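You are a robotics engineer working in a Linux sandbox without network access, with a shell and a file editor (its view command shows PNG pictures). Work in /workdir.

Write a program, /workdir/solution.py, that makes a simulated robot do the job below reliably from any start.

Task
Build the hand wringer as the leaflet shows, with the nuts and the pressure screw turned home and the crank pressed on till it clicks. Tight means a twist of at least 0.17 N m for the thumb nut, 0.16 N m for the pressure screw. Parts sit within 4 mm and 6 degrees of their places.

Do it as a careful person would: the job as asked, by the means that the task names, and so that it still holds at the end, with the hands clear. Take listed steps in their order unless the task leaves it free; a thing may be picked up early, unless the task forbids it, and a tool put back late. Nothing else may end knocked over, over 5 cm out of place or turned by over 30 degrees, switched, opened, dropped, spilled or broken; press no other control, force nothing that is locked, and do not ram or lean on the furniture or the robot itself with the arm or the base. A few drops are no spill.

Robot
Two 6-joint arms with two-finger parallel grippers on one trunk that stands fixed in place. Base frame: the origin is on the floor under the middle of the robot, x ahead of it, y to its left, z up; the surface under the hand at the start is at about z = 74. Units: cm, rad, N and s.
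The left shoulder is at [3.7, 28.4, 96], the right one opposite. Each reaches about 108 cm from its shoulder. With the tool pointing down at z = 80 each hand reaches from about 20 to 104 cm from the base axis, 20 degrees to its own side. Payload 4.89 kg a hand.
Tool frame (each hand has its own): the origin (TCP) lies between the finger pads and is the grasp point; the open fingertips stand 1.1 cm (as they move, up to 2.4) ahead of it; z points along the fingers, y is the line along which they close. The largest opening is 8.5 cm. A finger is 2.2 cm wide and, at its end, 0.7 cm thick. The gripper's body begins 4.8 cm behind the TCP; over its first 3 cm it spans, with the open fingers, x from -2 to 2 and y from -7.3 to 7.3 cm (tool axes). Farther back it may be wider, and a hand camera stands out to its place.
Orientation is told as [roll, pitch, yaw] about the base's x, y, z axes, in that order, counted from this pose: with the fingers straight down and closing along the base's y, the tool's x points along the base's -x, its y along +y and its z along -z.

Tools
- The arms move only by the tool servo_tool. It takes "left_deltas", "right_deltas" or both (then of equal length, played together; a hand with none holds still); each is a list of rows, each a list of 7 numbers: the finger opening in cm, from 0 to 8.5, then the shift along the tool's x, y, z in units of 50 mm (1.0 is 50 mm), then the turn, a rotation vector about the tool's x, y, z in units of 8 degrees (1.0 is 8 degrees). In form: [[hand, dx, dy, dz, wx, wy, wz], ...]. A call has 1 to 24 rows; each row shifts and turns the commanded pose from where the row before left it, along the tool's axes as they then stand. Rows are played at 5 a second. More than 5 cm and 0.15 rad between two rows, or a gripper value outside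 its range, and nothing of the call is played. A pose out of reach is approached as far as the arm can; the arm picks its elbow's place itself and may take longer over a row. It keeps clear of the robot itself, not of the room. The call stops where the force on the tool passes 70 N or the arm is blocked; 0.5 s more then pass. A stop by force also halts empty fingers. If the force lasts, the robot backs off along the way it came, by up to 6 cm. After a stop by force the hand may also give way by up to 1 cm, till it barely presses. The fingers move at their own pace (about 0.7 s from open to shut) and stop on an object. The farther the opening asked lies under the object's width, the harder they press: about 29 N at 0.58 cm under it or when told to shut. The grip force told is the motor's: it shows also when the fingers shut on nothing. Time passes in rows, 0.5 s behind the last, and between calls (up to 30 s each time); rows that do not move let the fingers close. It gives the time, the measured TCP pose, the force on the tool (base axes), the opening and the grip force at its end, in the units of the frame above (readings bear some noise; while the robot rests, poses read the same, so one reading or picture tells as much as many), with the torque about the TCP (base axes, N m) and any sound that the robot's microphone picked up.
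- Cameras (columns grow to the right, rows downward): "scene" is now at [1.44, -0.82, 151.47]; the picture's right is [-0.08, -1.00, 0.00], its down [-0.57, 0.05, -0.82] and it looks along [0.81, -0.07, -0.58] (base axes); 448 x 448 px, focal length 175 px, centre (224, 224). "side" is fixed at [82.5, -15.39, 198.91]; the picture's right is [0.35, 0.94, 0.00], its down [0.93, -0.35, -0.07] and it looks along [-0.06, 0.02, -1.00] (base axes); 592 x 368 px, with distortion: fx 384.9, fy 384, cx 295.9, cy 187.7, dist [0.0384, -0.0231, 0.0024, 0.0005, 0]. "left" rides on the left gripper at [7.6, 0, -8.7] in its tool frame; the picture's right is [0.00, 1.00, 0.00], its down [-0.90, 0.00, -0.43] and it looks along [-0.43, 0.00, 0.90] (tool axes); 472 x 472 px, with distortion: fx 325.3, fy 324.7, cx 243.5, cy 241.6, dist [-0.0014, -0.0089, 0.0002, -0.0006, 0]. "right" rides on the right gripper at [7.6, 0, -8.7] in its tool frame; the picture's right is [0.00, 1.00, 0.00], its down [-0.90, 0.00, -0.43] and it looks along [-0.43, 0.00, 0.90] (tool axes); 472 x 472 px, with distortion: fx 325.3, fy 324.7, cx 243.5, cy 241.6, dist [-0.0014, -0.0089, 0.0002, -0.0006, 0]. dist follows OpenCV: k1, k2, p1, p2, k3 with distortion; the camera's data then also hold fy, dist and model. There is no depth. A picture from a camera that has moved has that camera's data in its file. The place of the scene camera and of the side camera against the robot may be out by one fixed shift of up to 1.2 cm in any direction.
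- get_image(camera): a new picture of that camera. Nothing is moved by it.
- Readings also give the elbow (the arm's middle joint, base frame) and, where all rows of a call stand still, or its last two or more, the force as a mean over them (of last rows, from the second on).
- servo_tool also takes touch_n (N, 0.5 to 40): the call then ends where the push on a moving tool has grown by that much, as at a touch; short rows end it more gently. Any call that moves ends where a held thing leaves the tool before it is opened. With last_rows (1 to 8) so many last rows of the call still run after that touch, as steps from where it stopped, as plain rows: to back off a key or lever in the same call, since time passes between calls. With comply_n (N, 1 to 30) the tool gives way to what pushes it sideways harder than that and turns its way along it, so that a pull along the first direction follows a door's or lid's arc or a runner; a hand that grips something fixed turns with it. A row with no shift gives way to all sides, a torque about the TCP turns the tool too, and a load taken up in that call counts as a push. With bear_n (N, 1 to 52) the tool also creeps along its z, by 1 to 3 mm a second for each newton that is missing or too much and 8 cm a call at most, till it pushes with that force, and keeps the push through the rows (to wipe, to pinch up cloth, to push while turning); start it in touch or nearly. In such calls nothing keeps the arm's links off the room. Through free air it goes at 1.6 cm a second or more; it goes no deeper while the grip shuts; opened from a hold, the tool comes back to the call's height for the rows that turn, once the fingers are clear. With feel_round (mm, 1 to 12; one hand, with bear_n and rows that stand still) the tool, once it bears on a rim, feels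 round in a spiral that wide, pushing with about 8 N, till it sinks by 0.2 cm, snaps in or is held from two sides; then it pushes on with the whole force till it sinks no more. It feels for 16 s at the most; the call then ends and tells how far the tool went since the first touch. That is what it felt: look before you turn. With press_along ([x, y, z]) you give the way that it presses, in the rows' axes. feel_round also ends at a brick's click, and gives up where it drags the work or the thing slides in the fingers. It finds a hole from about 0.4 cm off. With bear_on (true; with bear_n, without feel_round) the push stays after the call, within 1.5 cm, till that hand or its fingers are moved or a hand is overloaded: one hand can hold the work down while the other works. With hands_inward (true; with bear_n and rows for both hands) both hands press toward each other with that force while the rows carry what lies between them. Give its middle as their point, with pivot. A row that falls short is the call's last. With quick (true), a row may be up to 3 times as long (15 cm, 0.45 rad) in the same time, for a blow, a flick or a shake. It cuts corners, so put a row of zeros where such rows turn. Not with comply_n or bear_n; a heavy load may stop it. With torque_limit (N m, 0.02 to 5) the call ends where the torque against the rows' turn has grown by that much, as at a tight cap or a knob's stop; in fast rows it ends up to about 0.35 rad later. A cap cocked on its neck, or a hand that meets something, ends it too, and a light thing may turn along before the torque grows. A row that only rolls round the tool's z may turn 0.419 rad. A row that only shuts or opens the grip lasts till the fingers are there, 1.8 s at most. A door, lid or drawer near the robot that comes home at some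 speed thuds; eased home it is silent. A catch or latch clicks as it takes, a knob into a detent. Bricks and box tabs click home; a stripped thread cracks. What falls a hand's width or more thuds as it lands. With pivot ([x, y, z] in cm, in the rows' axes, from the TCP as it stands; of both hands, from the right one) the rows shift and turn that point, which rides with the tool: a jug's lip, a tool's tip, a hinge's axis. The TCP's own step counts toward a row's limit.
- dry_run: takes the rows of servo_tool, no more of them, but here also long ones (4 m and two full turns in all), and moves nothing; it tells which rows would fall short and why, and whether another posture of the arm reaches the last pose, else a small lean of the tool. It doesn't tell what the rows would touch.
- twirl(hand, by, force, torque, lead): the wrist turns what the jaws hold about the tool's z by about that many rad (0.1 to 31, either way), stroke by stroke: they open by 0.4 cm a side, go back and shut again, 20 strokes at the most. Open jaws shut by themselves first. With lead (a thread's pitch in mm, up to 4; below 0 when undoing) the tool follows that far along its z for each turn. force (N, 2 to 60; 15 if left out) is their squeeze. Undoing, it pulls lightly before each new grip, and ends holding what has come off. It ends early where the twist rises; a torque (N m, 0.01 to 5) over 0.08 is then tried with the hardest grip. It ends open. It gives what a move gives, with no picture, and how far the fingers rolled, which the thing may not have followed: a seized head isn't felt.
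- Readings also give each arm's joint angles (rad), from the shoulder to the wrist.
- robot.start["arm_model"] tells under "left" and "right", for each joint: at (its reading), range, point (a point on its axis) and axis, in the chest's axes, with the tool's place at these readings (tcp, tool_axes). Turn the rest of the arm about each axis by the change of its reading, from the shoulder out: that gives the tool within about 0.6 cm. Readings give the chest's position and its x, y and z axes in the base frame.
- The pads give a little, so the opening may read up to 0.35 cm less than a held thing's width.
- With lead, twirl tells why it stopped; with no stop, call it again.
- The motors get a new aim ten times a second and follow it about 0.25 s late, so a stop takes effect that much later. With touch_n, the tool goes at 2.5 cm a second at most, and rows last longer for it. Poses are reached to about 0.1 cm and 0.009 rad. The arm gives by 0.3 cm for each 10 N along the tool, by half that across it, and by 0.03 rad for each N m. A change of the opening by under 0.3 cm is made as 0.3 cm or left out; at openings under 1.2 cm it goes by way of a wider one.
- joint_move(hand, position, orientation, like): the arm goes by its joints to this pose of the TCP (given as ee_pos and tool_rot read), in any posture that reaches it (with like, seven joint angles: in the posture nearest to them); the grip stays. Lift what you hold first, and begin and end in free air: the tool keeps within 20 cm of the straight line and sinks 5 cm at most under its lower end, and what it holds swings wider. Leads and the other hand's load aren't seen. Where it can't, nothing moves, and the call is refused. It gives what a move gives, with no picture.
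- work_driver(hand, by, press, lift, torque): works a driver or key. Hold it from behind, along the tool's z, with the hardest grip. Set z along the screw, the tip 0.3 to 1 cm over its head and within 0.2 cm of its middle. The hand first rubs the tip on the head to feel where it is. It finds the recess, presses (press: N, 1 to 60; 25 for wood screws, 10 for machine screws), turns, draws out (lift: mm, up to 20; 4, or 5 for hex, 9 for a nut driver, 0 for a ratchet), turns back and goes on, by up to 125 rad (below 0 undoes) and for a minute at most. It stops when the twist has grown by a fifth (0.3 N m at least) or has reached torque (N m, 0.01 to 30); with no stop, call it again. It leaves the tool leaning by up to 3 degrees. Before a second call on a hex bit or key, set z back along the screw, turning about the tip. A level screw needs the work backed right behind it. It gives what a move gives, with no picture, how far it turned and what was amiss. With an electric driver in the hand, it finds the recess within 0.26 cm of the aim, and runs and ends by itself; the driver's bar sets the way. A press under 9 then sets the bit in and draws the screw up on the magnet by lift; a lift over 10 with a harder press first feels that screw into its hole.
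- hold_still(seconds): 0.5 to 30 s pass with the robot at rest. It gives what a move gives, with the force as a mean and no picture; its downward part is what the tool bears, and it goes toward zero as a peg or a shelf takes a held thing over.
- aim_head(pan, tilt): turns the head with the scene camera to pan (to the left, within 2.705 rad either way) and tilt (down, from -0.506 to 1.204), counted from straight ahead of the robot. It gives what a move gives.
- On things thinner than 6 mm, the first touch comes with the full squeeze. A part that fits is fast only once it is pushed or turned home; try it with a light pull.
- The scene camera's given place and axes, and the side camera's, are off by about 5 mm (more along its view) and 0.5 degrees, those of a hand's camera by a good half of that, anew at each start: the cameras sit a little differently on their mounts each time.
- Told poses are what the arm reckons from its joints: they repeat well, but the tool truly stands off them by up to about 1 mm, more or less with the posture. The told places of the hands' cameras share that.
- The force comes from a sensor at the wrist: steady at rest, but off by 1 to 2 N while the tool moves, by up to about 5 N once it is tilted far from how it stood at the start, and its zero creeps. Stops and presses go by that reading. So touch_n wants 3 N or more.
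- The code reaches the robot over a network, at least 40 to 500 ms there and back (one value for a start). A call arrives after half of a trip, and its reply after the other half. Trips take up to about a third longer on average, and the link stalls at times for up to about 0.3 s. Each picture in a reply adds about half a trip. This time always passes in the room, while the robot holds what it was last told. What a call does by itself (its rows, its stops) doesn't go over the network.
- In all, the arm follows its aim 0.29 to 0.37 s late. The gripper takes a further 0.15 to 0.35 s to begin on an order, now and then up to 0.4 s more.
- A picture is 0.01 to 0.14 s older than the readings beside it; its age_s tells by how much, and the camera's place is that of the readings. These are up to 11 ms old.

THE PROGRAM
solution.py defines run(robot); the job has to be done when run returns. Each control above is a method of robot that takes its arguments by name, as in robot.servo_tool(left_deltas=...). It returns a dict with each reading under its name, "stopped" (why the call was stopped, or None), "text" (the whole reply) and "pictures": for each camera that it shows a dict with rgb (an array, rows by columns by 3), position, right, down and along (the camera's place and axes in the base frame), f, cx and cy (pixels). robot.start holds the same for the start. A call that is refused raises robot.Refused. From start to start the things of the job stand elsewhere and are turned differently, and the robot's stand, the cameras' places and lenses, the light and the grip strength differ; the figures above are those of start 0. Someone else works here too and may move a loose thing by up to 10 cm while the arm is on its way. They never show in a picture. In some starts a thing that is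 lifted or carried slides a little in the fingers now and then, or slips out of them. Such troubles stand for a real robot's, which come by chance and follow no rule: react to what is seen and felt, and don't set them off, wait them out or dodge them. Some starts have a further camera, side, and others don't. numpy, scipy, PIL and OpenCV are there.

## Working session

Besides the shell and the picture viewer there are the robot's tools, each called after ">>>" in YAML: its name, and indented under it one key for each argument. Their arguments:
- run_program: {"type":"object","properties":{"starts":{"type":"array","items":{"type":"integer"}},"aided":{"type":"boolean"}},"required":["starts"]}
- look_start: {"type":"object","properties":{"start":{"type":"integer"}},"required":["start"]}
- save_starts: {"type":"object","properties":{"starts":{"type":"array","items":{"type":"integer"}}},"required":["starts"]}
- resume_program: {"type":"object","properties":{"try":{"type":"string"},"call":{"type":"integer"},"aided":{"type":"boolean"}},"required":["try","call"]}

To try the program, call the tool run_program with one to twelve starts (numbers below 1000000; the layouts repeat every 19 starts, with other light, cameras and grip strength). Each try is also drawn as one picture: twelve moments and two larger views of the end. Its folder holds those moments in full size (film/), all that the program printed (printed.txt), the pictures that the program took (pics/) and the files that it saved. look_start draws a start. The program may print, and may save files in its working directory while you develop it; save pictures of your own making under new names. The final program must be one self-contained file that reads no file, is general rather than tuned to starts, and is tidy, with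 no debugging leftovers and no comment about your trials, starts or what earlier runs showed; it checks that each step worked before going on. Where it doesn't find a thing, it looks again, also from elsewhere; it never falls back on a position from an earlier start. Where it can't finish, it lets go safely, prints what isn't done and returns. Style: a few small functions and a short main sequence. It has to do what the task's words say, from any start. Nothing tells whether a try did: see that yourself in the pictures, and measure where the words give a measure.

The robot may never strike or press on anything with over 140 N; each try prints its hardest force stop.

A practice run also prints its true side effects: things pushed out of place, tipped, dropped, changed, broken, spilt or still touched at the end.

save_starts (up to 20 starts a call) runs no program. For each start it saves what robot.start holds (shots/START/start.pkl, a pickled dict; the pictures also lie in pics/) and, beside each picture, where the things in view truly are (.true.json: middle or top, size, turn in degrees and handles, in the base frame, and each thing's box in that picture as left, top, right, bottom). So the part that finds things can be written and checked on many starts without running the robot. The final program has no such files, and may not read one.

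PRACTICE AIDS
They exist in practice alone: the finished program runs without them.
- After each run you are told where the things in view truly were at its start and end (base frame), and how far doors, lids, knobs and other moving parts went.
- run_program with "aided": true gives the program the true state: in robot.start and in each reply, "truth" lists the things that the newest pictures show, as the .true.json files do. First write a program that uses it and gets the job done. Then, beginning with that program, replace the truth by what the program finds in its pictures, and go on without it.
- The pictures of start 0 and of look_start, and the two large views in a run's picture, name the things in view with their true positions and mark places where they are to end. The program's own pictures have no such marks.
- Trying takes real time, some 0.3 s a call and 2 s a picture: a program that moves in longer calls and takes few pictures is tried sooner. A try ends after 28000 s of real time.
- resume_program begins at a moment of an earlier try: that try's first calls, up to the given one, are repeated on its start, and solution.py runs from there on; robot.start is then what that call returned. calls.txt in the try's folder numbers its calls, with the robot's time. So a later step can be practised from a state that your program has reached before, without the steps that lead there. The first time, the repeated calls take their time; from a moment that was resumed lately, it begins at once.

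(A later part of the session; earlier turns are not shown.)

```bash
cd /workdir; cut -c1-420 runs/006_start1/printed.txt
```

```text
left want [ 50.  55. 115.] got [49.9, 55.06, 115.01] [-0.003, -0.003, 0.0] [-0.5, -0.5, 0.2] None
3.4 go [ 55. -20. 100.] err [ 0.03  0.04 -0.03] [0.002 0.    0.   ] F [0.4, 0.2, 0.5] [-0.02, 0.07, 0.01] 8.52 0.1 None
4.7 hold err [ 0.03  0.06 -0.02] [0. 0. 0.] F [0.3, 0.4, 0.1] [-0.05, 0.06, 0.02] 8.52 0.1 None
6.0 hold err [ 0.03  0.06 -0.02] [0. 0. 0.] F [0.5, 0.4, 0.0] [-0.05, 0.09, 0.0] 8.52 0.0 None
7.4 go [ 60. -25. 105.] err [-0.04  0.   -0.03] [0.002 0.001 0.002] F [0.3, 0.1, 0.2] [-0.01, 0.07, 0.0] 8.52 0.1 None
8.7 hold err [-0.05  0.02 -0.02] [0.    0.001 0.   ] F [0.5, 0.0, 0.2] [0.0, 0.09, 0.01] 8.52 0.1 None
9.9 hold err [-0.05  0.02 -0.03] [0.    0.001 0.   ] F [0.3, -0.1, 0.3] [0.01, 0.07, 0.01] 8.52 0.0 None
11.6 go [ 50. -15.  95.] err [ 0.    0.07 -0.05] [-0.002  0.     0.   ] F [0.1, -0.4, 0.1] [0.06, 0.02, 0.02] 8.52 0.1 None
12.8 hold err [ 0.04  0.03 -0.02] [0. 0. 0.] F [0.4, -0.1, 0.3] [0.02, 0.07, 0.02] 8.52 0.0 None
14.1 hold err [ 0.04  0.03 -0.03] [0. 0. 0.] F [0.3, -0.2, 0.1] [0.04, 0.05, 0.02] 8.52 0.1 None
15.4 go [ 55. -20. 100.] err [ 0.03 -0.02  0.  ] [0.002 0.002 0.002] F [0.5, 0.1, 0.4] [-0.02, 0.09, 0.01] 8.52 0.1 None
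16.6 hold err [ 0.   -0.02 -0.01] [0. 0. 0.] F [0.4, 0.0, -0.2] [-0.01, 0.07, 0.0] 8.52 0.1 None
17.9 hold err [ 0.   -0.02 -0.01] [0. 0. 0.] F [0.4, 0.3, 0.1] [-0.05, 0.07, -0.01] 8.52 0.0 None
18.9 go [ 55.03 -20.   100.  ] err [-0.03 -0.02 -0.01] [0. 0. 0.] F [0.6, 0.1, 0.1] [-0.02, 0.09, -0.01] 8.52 0.0 None
20.0 go [ 55.06 -20.   100.  ] err [ 0.04 -0.01  0.  ] [0. 0. 0.] F [0.4, 0.0, 0.4] [0.01, 0.07, 0.0] 8.52 0.0 None
21.0 go [ 55.09 -20.   100.  ] err [ 0.01 -0.01 -0.01] [0. 0. 0.] F [0.2, 0.2, 0.2] [-0.03, 0.06, 0.0] 8.52 0.0 None
22.1 go [ 55.12 -20.   100.  ] err [-0.02 -0.01 -0.01] [0. 0. 0.] F [0.2, 0.2, 0.2] [-0.03, 0.05, 0.0] 8.52 0.1 None
23.1 go [ 55.15 -20.   100.  ] err [0.04 0.   0.01] [0. 0. 0.] F [0.2, 0.2, 0.3] [-0.03, 0.05, 0.0] 8.52 0.1 None
24.2 go [ 55.18 -20.   100.  ] err [0.01 0.   0.  ] [0. 0. 0.] F [0.1, 0.1, 0.4] [-0.01, 0.03, 0.01] 8.52 0.1 None
25.2 go [ 55.15 -19.97 100.  ] err [ 0.04 -0.03  0.  ] [0. 0. 0.] F [0.3, 0.2, 0.2] [-0.03, 0.06, 0.01] 8.52 0.1 None
26.3 go [ 55.12 -19.94 100.  ] err [0.06 0.02 0.01] [0. 0. 0.] F [0.2, 0.0, 0.1] [-0.01, 0.05, 0.0] 8.52 0.0 None
27.4 go [ 55.09 -19.91 100.  ] err [-0.01 -0.01  0.01] [0. 0. 0.] F [0.5, 0.1, 0.2] [-0.03, 0.09, 0.01] 8.52 0.1 None
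28.4 go [ 55.06 -19.88 100.  ] err [ 0.03 -0.04  0.01] [0. 0. 0.] F [0.3, 0.1, 0.5] [-0.02, 0.05, 0.0] 8.52 0.1 None
29.5 go [ 55.03 -19.85 100.  ] err [0.05 0.06 0.01] [0. 0. 0.] F [0.3, -0.1, 0.4] [0.03, 0.05, 0.0] 8.52 0.0 None
30.5 go [ 55.   -19.82 100.  ] err [-0.05  0.01 -0.01] [0. 0. 0.] F [0.5, -0.1, 0.3] [0.04, 0.09, 0.01] 8.52 0.1 None
31.6 go [ 55.   -19.82  99.9 ] err [-0.04  0.01  0.  ] [0. 0. 0.] F [0.3, 0.0, 0.4] [0.0, 0.05, 0.01] 8.52 0.1 None
32.7 go [ 55.   -19.82  99.8 ] err [-0.03  0.01  0.01] [0. 0. 0.] F [0.2, -0.1, 0.3] [0.01, 0.04, 0.01] 8.52 0.0 None
33.7 go [ 55.   -19.82  99.7 ] err [-0.03  0.01  0.01] [0. 0. 0.] F [0.2, -0.3, 0.3] [0.05, 0.03, 0.02] 8.52 0.0 None
34.8 go [ 55.   -19.82  99.6 ] err [-0.03 -0.   -0.01] [0. 0. 0.] F [0.3, 0.2, 0.4] [-0.02, 0.06, 0.02] 8.52 0.1 None
35.9 go [ 55.   -19.82  99.5 ] err [-0.03  0.01 -0.02] [0. 0. 0.] F [0.4, 0.1, 0.3] [0.01, 0.06, 0.02] 8.52 0.1 None
36.9 go [ 55.   -19.82  99.4 ] err [-0.03  0.01  0.01] [0. 0. 0.] F [0.4, -0.1, 0.1] [0.02, 0.06, 0.03] 8.52 0.0 None
38.0 go [ 55.   -19.82  99.4 ] err [-0.03  0.01  0.01] [ 0.    -0.003 -0.003] F [0.4, -0.1, 0.4] [0.03, 0.07, 0.02] 8.52 0.1 None
39.0 go [ 55.   -19.82  99.4 ] err [-0.02  0.01  0.03] [-0.     0.003  0.003] F [0.4, -0.1, 0.3] [0.03, 0.08, 0.02] 8.52 0.1 None
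40.1 go [ 55.   -19.82  99.4 ] err [-0.02  0.01  0.01] [ 0. -0. -0.] F [0.6, -0.3, 0.2] [0.06, 0.09, 0.02] 8.52 0.1 None
41.2 go [ 55.   -19.82  99.4 ] err [-0.02  0.01  0.01] [ 0.    -0.003 -0.003] F [0.0, -0.3, 0.4] [0.05, 0.02, 0.02] 8.52 0.1 None
43.5 go [ 80. -25. 100.] err [-0.01 -0.02 -0.04] [-0.     0.002  0.002] F [0.7, -0.2, 0.2] [0.03, 0.09, 0.01] 8.52 0.0 None
45.0 go [ 80. -25.  88.] err [ 0.03  0.09 -0.02] [0.002 0.    0.002] F [0.2, 0.2, 0.4] [-0.01, 0.03, 0.01] 8.52 0.1 None
46.7 go [ 80. -25.  88.] err [ 0.03  0.07 -0.06] [0.002 0.    0.002] F [0.2, 0.2, 0.3] [-0.02, 0.04, 0.02] 8.52 0.0 None
49.1 go [ 80. -25.  88.] err [ 0.03  0.08 -0.06] [0.002 0.    0.002] F [0.1, 0.1, 0.6] [-0.01, 0.02, 0.02] 7.04 0.0 None
51.5 go [ 80. -25.  88.] err [ 0.03  0.08 -0.06] [0.002 0.    0.002] F [0.2, 0.1, 0.4] [0.0, 0.02, 0.02] 5.53 0.0 None
53.9 go [ 80. -25.  88.] err [ 0.03  0.07 -0.06] [0.002 0.    0.002] F [0.2, 0.1, 0.7] [-0.01, 0.02, 0.02] 4.05 0.0 None
56.2 go [ 80. -25.  88.] err [ 0.03  0.07 -0.06] [0.002 0.    0.002] F [0.2, -0.1, 0.5] [0.02, 0.02, 0.02] 3.04 0.0 None
58.6 go [ 80. -25.  88.] err [ 0.03  0.07 -0.06] [0.002 0.    0.002] F [0.0, 0.2, 0.5] [-0.04, 0.0, 0.02] 2.04 0.1 None
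61.1 go [ 80. -25.  88.] err [ 0.03  0.07 -0.06] [0.002 0.    0.002] F [0.1, 0.1, 0.6] [-0.01, 0.02, 0.01] 1.04 0.0 None
63.5 go [ 80. -25.  88.] err [ 0.03  0.08 -0.06] [0.002 0.    0.002] F [0.3, 0.0, 0.3] [0.01, 0.04, 0.02] 0.0 23.6 None
time_s: 63.5
left_ee_pos: [49.96, 55.02, 114.98]
left_tool_rot: [0.0, 0.0, 0.0]
left_wrist_force: [-0.2, -0.4, -0.4]
left_mean force: [0.04, -0.13, -0.38]
left_torque: [0.08, -0.04, 0.01]
left_opening: 8.52
left_grasp_force: 0.1
left_joint angles: [-0.585, -0.126, 0.0, 1.67, 1.545, 1.571, -0.585]
left_elbow: [1.89, 38.49, 138.19]
right_ee_pos: [80.03, -24.92, 87.94]
right_tool_rot: [0.002, 0.0, 0.002]
right_wrist_force: [0.3, 0.0, 0.3]
right_mean force: [0.22, 0.06, 0.38]
right_torque: [0.01, 0.04, 0.02]
right_opening: 0.0
right_grasp_force: 23.6
right_joint angles: [0.049, 0.738, 0.0, 1.232, 1.97, 1.569, 0.047]
right_elbow: [34.6, -39.9, 127.4]
right joints allow a turn about the tool's z of: [2.967, -2.967]
chest position: [0.01, 0.01, 95.99]
chest axes: [[1.0, 0.0, 0.0], [0.0, 1.0, 0.0], [0.0, 0.0, 1.0]]
head pan, tilt: [0.073, 0.782]
65.6 go [ 80. -25. 102.] err [-0.05  0.04 -0.03] [-0.     0.002  0.002] F [0.7, 0.2, -0.4] [-0.02, 0.08, 0.01] 8.52 0.2 None
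68.9 go [ 80. -25. 102.] err [-0.02  0.05 -0.05] [ 0.     0.002 -0.002] F [0.3, -0.2, 0.3] [0.03, 0.05, 0.01] 8.52 0.1 None
70.8 go [ 68.2 -14.  102. ] err [-0.02  0.03 -0.07] [-0.    -0.002 -0.002] F [0.8, -0.5, 0.1] [0.06, 0.11, 0.01] 0.0 24.5 None
74.0 go [ 68.2 -14.  102. ] err [-0.01  0.04 -0.04] [ 0.    -0.004  0.   ] F [0.2, -0.1, 0.0] [0.03, 0.04, 0.01] 0.0 24.4 None
75.1 go [ 68.2 -18.  102. ] err [-0.01  0.04 -0.07] [ 0.002 -0.003  0.003] F [0.4, -0.3, 0.4] [0.04, 0.07, 0.02] 0.0 24.5 None
76.5 go [ 68. -20.  90.] err [-0.07  0.04 -0.01] [-0.     0.002  0.004] F [0.2, 0.0, 0.6] [0.0, 0.04, 0.03] 0.0 24.2 None
81.0 go [ 68. -20.  81.] err [-0.03  0.06 -0.05] [0.    0.    0.004] F [0.4, -0.3, 0.5] [0.04, 0.06, 0.02] 0.0 23.9 None
83.8 go [68. -8. 81.] err [-0.02 -7.87  0.02] [0.002 0.    0.004] F [0.5, -1.0, 0.4] [0.07, 0.02, 0.01] 0.0 24.8 stopped in row 5 (right hand): the force on the tool changed by as much as was asked; the commanded pose now lies on the row's line, as far along as the tool got
time_s: 83.8
left_ee_pos: [49.96, 55.03, 114.98]
left_tool_rot: [0.0, 0.0, 0.0]
left_wrist_force: [-0.3, -0.1, -0.6]
left_torque: [0.03, -0.06, 0.01]
left_opening: 8.52
left_grasp_force: 0.0
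left_joint angles: [-0.585, -0.126, 0.0, 1.67, 1.545, 1.571, -0.585]
left_elbow: [1.89, 38.49, 138.19]
right_ee_pos: [67.98, -15.87, 81.02]
right_tool_rot: [0.002, 0.0, 0.004]
right_wrist_force: [0.5, -1.0, 0.4]
right_torque: [0.07, 0.02, 0.01]
right_opening: 0.0
right_grasp_force: 24.8
right_joint angles: [0.197, 0.644, 0.0, 1.611, 2.255, 1.569, 0.194]
right_elbow: [30.9, -36.29, 130.0]
right joints allow a turn about the tool's z of: [2.793, -3.142]
chest position: [0.01, 0.02, 95.99]
chest axes: [[1.0, 0.0, 0.0], [0.0, 1.0, -0.0001], [0.0, 0.0001, 1.0]]
head pan, tilt: [0.073, 0.782]
stopped in row 5 (right hand): the force on the tool changed by as much as was asked; the commanded pose now lies on the row's line, as far along as the tool got
85.2 go [ 67.98 -15.67  81.02] err [-0.03 -0.19 -0.04] [ 0.007 -0.    -0.004] F [-0.8, -5.3, -0.5] [0.35, -0.07, 0.11] 0.0 24.5 None
86.7 go [ 67.98 -15.47  81.02] err [-0.04 -0.36 -0.07] [ 0.012 -0.    -0.005] F [0.1, -8.4, 0.0] [0.57, -0.01, 0.11] 0.0 24.3 None
88.2 go [ 67.98 -15.27  81.02] err [ 0.   -0.49 -0.13] [0.022 0.    0.   ] F [-1.8, -14.1, -0.1] [0.96, -0.09, 0.29] 0.0 23.9 None
89.6 go [ 67.98 -15.07  81.02] err [-0.01 -0.66 -0.15] [ 0.026 -0.    -0.002] F [0.0, -18.2, -1.5] [1.09, -0.06, 0.24] 0.0 24.6 None
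{'name': 'wringer frame', 'centre': [68.6, 2.4, 84.9], 'size': [27.0, 16.6, 21.8], 'yaw': -88.0, 'tilt': 0, 'foot_top_z': [74.0, 95.8]}
91.5 go [ 67.98 -14.87  81.02] err [ 0.   -0.79 -0.23] [0.037 0.    0.003] F [-2.0, -23.6, -1.7] [1.41, -0.09, 0.42] 0.0 24.6 None
92.9 go [ 67.98 -14.67  81.02] err [-0.05 -0.85 -0.19] [ 0.042 -0.002  0.007] F [-2.9, -26.1, -0.7] [1.64, -0.15, 0.52] 0.0 23.4 None
94.3 go [ 67.98 -14.47  81.02] err [-0.02 -0.83 -0.12] [ 0.044 -0.003  0.007] F [-3.4, -26.4, 0.8] [1.77, -0.18, 0.54] 0.0 24.2 None
95.8 go [ 67.98 -14.27  81.02] err [-0.01 -1.01 -0.14] [ 0.047 -0.004  0.009] F [-4.0, -29.6, -0.9] [1.9, -0.2, 0.63] 0.0 23.7 None
{'name': 'wringer frame', 'centre': [68.6, 2.7, 84.9], 'size': [27.0, 16.6, 21.8], 'yaw': -89.0, 'tilt': 0, 'foot_top_z': [74.0, 95.8]}
97.2 go [ 67.98 -18.27  81.02] err [ 0.01  0.02 -0.01] [ 0.005 -0.    -0.005] F [-0.4, 0.1, 0.2] [0.01, -0.04, 0.02] 0.0 24.6 None
right hand would fall short: row 1 (row 1: joint 3 at its end (1 is at the shoulder); short by 22.6 cm and 0.0 rad; no clear posture reaches the last pose from here)
{'stopped': None, 'text': 'right hand would fall short: row 2 (row 2: joint 3 at its end (1 is at the shoulder); short by 29.6 cm and 0.0 rad; no clear posture reaches the last pose from here)', 'right hand would fall short': 'row 2 (row 2: joint 3 at its end (1 is at the shoulder); short by 29.6 cm and 0.0 rad; no clear posture reaches the last pose from here)', 'pictures': {}}
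```

```bash
cd /workdir && ls -la . src dev runs shots | head -120
```

```text
.:
total 40
drwxr-xr-x  8 agent agent 4096 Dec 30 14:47 .
drwxr-xr-x 22 root  root  4096 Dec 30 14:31 ..
drwxr-xr-x  4 agent agent 4096 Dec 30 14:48 dev
drwxr-xr-x  2 agent agent 4096 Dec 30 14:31 pics
drwxr-xr-x  7 agent agent 4096 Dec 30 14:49 runs
drwxr-xr-x 21 agent agent 4096 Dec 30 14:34 shots
-rw-r--r--  1 agent agent 2290 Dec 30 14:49 solution.py
drwxr-xr-x  2 agent agent 4096 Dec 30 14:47 src
drwxr-xr-x  3 agent agent 4096 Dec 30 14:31 start0

dev:
total 60
drwxr-xr-x 4 agent agent 4096 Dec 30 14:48 .
drwxr-xr-x 8 agent agent 4096 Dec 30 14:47 ..
drwxr-xr-x 2 agent agent 4096 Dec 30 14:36 __pycache__
-rw-r--r-- 1 agent agent 1416 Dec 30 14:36 bot.py
-rw-r--r-- 1 agent agent 1302 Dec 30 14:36 cam.py
-rw-r--r-- 1 agent agent 5340 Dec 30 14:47 geom_models.py
-rw-r--r-- 1 agent agent 4779 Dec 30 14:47 geomfit.py
-rw-r--r-- 1 agent agent  843 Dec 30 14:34 mont.py
-rw-r--r-- 1 agent agent 1000 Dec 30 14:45 rect.py
-rw-r--r-- 1 agent agent  461 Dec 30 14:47 t1.py
-rw-r--r-- 1 agent agent 2454 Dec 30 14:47 t2.py
-rw-r--r-- 1 agent agent 1312 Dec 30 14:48 t3.py
drwxr-xr-x 2 agent agent 4096 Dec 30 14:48 tmp

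runs:
total 28
drwxr-xr-x 7 agent agent 4096 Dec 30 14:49 .
drwxr-xr-x 8 agent agent 4096 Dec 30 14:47 ..
drwxr-xr-x 4 agent agent 4096 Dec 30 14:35 002_start0
drwxr-xr-x 4 agent agent 4096 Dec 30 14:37 003_start1
drwxr-xr-x 4 agent agent 4096 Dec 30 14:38 004_start1
drwxr-xr-x 4 agent agent 4096 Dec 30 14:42 005_start1
drwxr-xr-x 4 agent agent 4096 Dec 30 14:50 006_start1

shots:
total 84
drwxr-xr-x 21 agent agent 4096 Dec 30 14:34 .
drwxr-xr-x  8 agent agent 4096 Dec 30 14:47 ..
drwxr-xr-x  3 agent agent 4096 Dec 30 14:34 0
drwxr-xr-x  3 agent agent 4096 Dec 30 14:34 1
drwxr-xr-x  3 agent agent 4096 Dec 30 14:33 10
drwxr-xr-x  3 agent agent 4096 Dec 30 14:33 11
drwxr-xr-x  3 agent agent 4096 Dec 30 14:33 12
drwxr-xr-x  3 agent agent 4096 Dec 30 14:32 13
drwxr-xr-x  3 agent agent 4096 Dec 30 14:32 14
drwxr-xr-x  3 agent agent 4096 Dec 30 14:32 15
drwxr-xr-x  3 agent agent 4096 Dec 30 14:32 16
drwxr-xr-x  3 agent agent 4096 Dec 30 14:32 17
drwxr-xr-x  3 agent agent 4096 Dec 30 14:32 18
drwxr-xr-x  3 agent agent 4096 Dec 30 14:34 2
drwxr-xr-x  3 agent agent 4096 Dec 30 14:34 3
drwxr-xr-x  3 agent agent 4096 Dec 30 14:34 4
drwxr-xr-x  3 agent agent 4096 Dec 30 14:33 5
drwxr-xr-x  3 agent agent 4096 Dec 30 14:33 6
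drwxr-xr-x  3 agent agent 4096 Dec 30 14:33 7
drwxr-xr-x  3 agent agent 4096 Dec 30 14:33 8
drwxr-xr-x  3 agent agent 4096 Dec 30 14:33 9

src:
total 24
drwxr-xr-x 2 agent agent 4096 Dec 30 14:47 .
drwxr-xr-x 8 agent agent 4096 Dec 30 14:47 ..
-rw-r--r-- 1 agent agent 5475 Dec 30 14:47 a_geometry.py
-rw-r--r-- 1 agent agent 4162 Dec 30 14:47 c_vision.py
```

```bash
cd /workdir && cat src/a_geometry.py src/c_vision.py
```

```text
import itertools

import cv2
import numpy as np
from scipy.spatial import ConvexHull
from scipy.spatial.transform import Rotation

X, Y, Z = np.eye(3)
PI = np.pi


# ---------------------------------------------------------------- poses (4 x 4 matrices, cm and rad)

def pose(place=(0, 0, 0), turn=(0, 0, 0)):
    """The pose with this place and this rotation vector."""
    T = np.eye(4)
    T[:3, :3] = cv2.Rodrigues(np.array(turn, float))[0]
    T[:3, 3] = place
    return T


def shift(x=0.0, y=0.0, z=0.0):
    return pose((x, y, z))


def spin(axis, angle):
    return pose(turn=angle * axis)


def inv(T):
    out = np.eye(4)
    out[:3, :3] = T[:3, :3].T
    out[:3, 3] = -T[:3, :3].T @ T[:3, 3]
    return out


def apply(T, points):
    return np.asarray(points, float) @ T[:3, :3].T + T[:3, 3]


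def turn_of(T):
    return Rotation.from_matrix(T[:3, :3]).as_rotvec()


def yaw_of(T):
    return np.arctan2(T[1, 0], T[0, 0])


def wrap(angle, period=2 * PI):
    return (angle + period / 2) % period - period / 2


def unit(v):
    return v / np.maximum(np.linalg.norm(v, axis=-1, keepdims=True), 1e-12)


def gap(A, B):
    """The distance and the angle between two poses."""
    return np.linalg.norm(A[:3, 3] - B[:3, 3]), np.linalg.norm(turn_of(inv(A) @ B))


# ---------------------------------------------------------------- shapes

def box(xs, ys, zs):
    return np.array(list(itertools.product(xs, ys, zs)), float)


def prism(axis, span, outline):
    """An outline in the two other axes, drawn out along an axis (0, 1 or 2)."""
    return np.array([np.insert(np.array(p, float), axis, s) for s in span for p in outline])


def lathe(axis, profile, centre=(0, 0), sides=24):
    """A round piece about an axis from (radius, height) pairs."""
    a = np.arange(sides) * 2 * PI / sides
    circle = np.c_[np.cos(a), np.sin(a)]
    return np.vstack([prism(axis, [h], r * circle + centre) for r, h in profile])


def mirrored(pieces, *axes):
    for axis in axes:
        pieces = pieces + [p * (1 - 2 * np.eye(3)[axis]) for p in pieces]
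    return pieces


class Shape:
    """A rigid thing: convex pieces, flat rings drawn on them (holes, rims) and points along all edges."""

    def __init__(self, pieces, rings=(), step=0.25):
        self.corners = np.vstack(list(pieces) + list(rings))
        self.centre = (self.corners.min(0) + self.corners.max(0)) / 2
        self.radius = np.linalg.norm(self.corners - self.centre, axis=1).max()
        self.planes, edges, first = [], [], 0
        for piece in pieces:
            hull = ConvexHull(piece)
            self.planes.append(np.unique(hull.equations.round(5), axis=0))
            for f, g in ((f, g) for f, near in enumerate(hull.neighbors) for g in near if f < g):
                n, m = hull.equations[[f, g], :3]
                if n @ m < 0.9995:
                    edges.append((*(np.intersect1d(*hull.simplices[[f, g]]) + first), n, m, n @ m < 0.9, False))
            first += len(piece)
        for ring in rings:
            n = unit(np.cross(ring[1] - ring[0], ring[2] - ring[0]))
            edges += [(first + k, first + (k + 1) % len(ring), n, -n, True, True) for k in range(len(ring))]
            first += len(ring)
        self.sample_edges(*map(np.array, zip(*edges)), step)

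    def sample_edges(self, i, j, n, m, sharp, drawn, step):
        run = self.corners[j] - self.corners[i]
        length = np.linalg.norm(run, axis=1)
        count = np.ceil(length / step).astype(int)
        e = np.repeat(np.arange(len(i)), count)
        t = np.concatenate([(np.arange(c) + 0.5) / c for c in count])
        points, along = self.corners[i[e]] + t[:, None] * run[e], unit(run)[e]
        side = np.cross(along, n[e])
        angles = np.arange(16) * PI / 8 + 0.1
        filled = sum(self.depth(points + 0.02 * (np.cos(a) * n[e] + np.sin(a) * side)) > 0 for a in angles)
        own = np.arccos(np.clip(np.sum(n[e] * m[e], 1), -1, 1)) < 0.46
        keep = drawn[e] | ((filled < 15) & ((filled != 8) | own))
        e = e[keep]
        self.points, self.along, self.faces = points[keep], along[keep], np.array([n[e], m[e]])
        self.sharp, self.drawn, self.length = sharp[e], drawn[e], (length / count)[e]
        self.ends, self.t = (i[e], j[e]), t[keep]  # dev

    def depth(self, points):
        """How far points lie inside (below zero: about how far outside)."""
        return np.max([-(points @ p[:, :3].T + p[:, 3]).max(1) for p in self.planes], axis=0)

    def hides(self, eye, points, slack=0.04):
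        """Which points are hidden from the eye by this shape (all in its own axes)."""
        rays = points - eye
        reach = np.linalg.norm(rays, axis=1)
        rays = rays / reach[:, None]
        hidden = np.zeros(len(points), bool)
        near = np.flatnonzero(np.linalg.norm(np.cross(rays, self.centre - eye), axis=1) < self.radius)
        for p in self.planes if len(near) else ():
            slope = rays[near] @ p[:, :3].T
            t = -(p[:, :3] @ eye + p[:, 3] + slack) / np.where(np.abs(slope) < 1e-9, 1e-9, slope)
            enter, leave = np.where(slope < 0, t, 0).max(1), np.where(slope >= 0, t, 1e9).min(1)
            hidden[near] |= enter < np.minimum(leave, reach[near])
        return hidden

    def facing(self, eye):
        """The edge points that would show from the eye if nothing stood in the way."""
        a, b = np.sum(self.faces * (eye - self.points), axis=2) > 0
        return np.flatnonzero((a != b) | (self.sharp & a))


# ---------------------------------------------------------------- pictures and edge fitting

class View:
    """A picture with its camera. `mount` corrects the told place of the camera, in the camera's axes."""

    def __init__(self, picture, mount=np.eye(4), blockers=()):
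        self.rgb = picture["rgb"].astype(np.float32)
        smooth = cv2.GaussianBlur(self.rgb, (0, 0), 0.6)
        self.slopes = [cv2.Scharr(smooth, -1, *d) / 32 for d in ((1, 0), (0, 1))]
        self.told = shift(*picture["position"])
        axes = np.array([picture[k] for k in ("right", "down", "along")]).T
        self.told[:3, :3] = Rotation.from_matrix(axes).as_matrix()
        self.focal = np.array([picture["f"], picture.get("fy", picture["f"])])
        self.middle = np.array([picture["cx"], picture["cy"]])
        self.dist = np.array(picture.get("dist", np.zeros(5)), float)
        self.pose = self.told @ mount
        self.blockers = list(blockers)

    def pixels(self, points):
        """The pixels of points that are given in the camera's axes."""
        k1, k2, p1, p2, k3 = self.dist
        depth = np.maximum(points[..., 2], 1e-3)
        x, y = np.clip(points[..., 0] / depth, -2, 2), np.clip(points[..., 1] / depth, -2, 2)
        r = x * x + y * y
        u = x * k + 2 * p1 * x * y + p2 * (r + 2 * x * x)
        v = y * k + 2 * p2 * x * y + p1 * (r + 2 * y * y)
        return np.stack([u, v], -1) * self.focal + self.middle

    def project(self, points):
        return self.pixels(apply(inv(self.pose), points))

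    def holds(self, uv, border=4):
        return np.all((uv > border) & (uv < np.array(self.rgb.shape[1::-1]) - 1 - border), axis=-1)

    def clear(self, points, others=()):
        """Which points (base frame) are in the picture and hidden neither by the hand nor by the others."""
        free = self.holds(self.project(points))
        for things, slack in ((self.blockers, -0.15), (others, 0.04)):
            for shape, T in things:
                back = inv(T)
                free[free] = ~shape.hides(apply(back, self.pose[:3, 3]), apply(back, points[free]), slack)
        return free

    def edges(self, shape, T, others=()):
        """The indices of the shape's edge points that show in this picture."""
        front = shape.facing(apply(inv(T), self.pose[:3, 3]))
        return front[self.clear(apply(T, shape.points[front]), [(shape, T), *others])]

    def outline(self, shape, seen, in_camera):
        """For edge points: their pixels, the normals there, and the length in pixels that each stands for."""
        points = shape.points[seen]
        uv = self.pixels(apply(in_camera, points))
        run = (self.pixels(apply(in_camera, points + 0.01 * shape.along[seen])) - uv) / 0.01
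        return uv, unit(run[:, ::-1] * (1, -1)), np.linalg.norm(run, axis=1) * shape.length[seen]

    def contrast(self, uv, normals):
        """The colour slope across and along the edges at the pixels uv (edges by places by 2)."""
        gx, gy = (cv2.remap(g, uv.astype(np.float32), None, cv2.INTER_CUBIC) for g in self.slopes)
        nx, ny = normals[:, 0, None, None], normals[:, 1, None, None]
        return np.linalg.norm(gx * nx + gy * ny, axis=2), np.linalg.norm(gy * nx - gx * ny, axis=2)

    def search(self, uv, normals, reach):
        """How far along its normal each pixel is from a true edge, and how clear that edge is (0 to 1)."""
        steps = np.arange(-reach - 0.5, reach + 0.6, 0.5)
        across, along = self.contrast(uv[:, None] + steps[:, None] * normals[:, None], normals)
        left, mid, right = across[:, :-2], across[:, 1:-1], across[:, 2:]
        clearness = np.clip(mid - along[:, 1:-1] - 1.5, 0, None) * ((mid >= left) & (mid > right))
        clearness = clearness / (clearness + 8)
        best = np.argmax(clearness * np.exp(-0.5 * (steps[1:-1] / reach) ** 2), axis=1)
        left, mid, right, clearness = (a[np.arange(len(uv)), best] for a in (left, mid, right, clearness))
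        fine = np.clip(0.25 * (right - left) / np.maximum(2 * mid - left - right, 1e-6), -0.25, 0.25)
        return steps[1:-1][best] + fine, clearness
```

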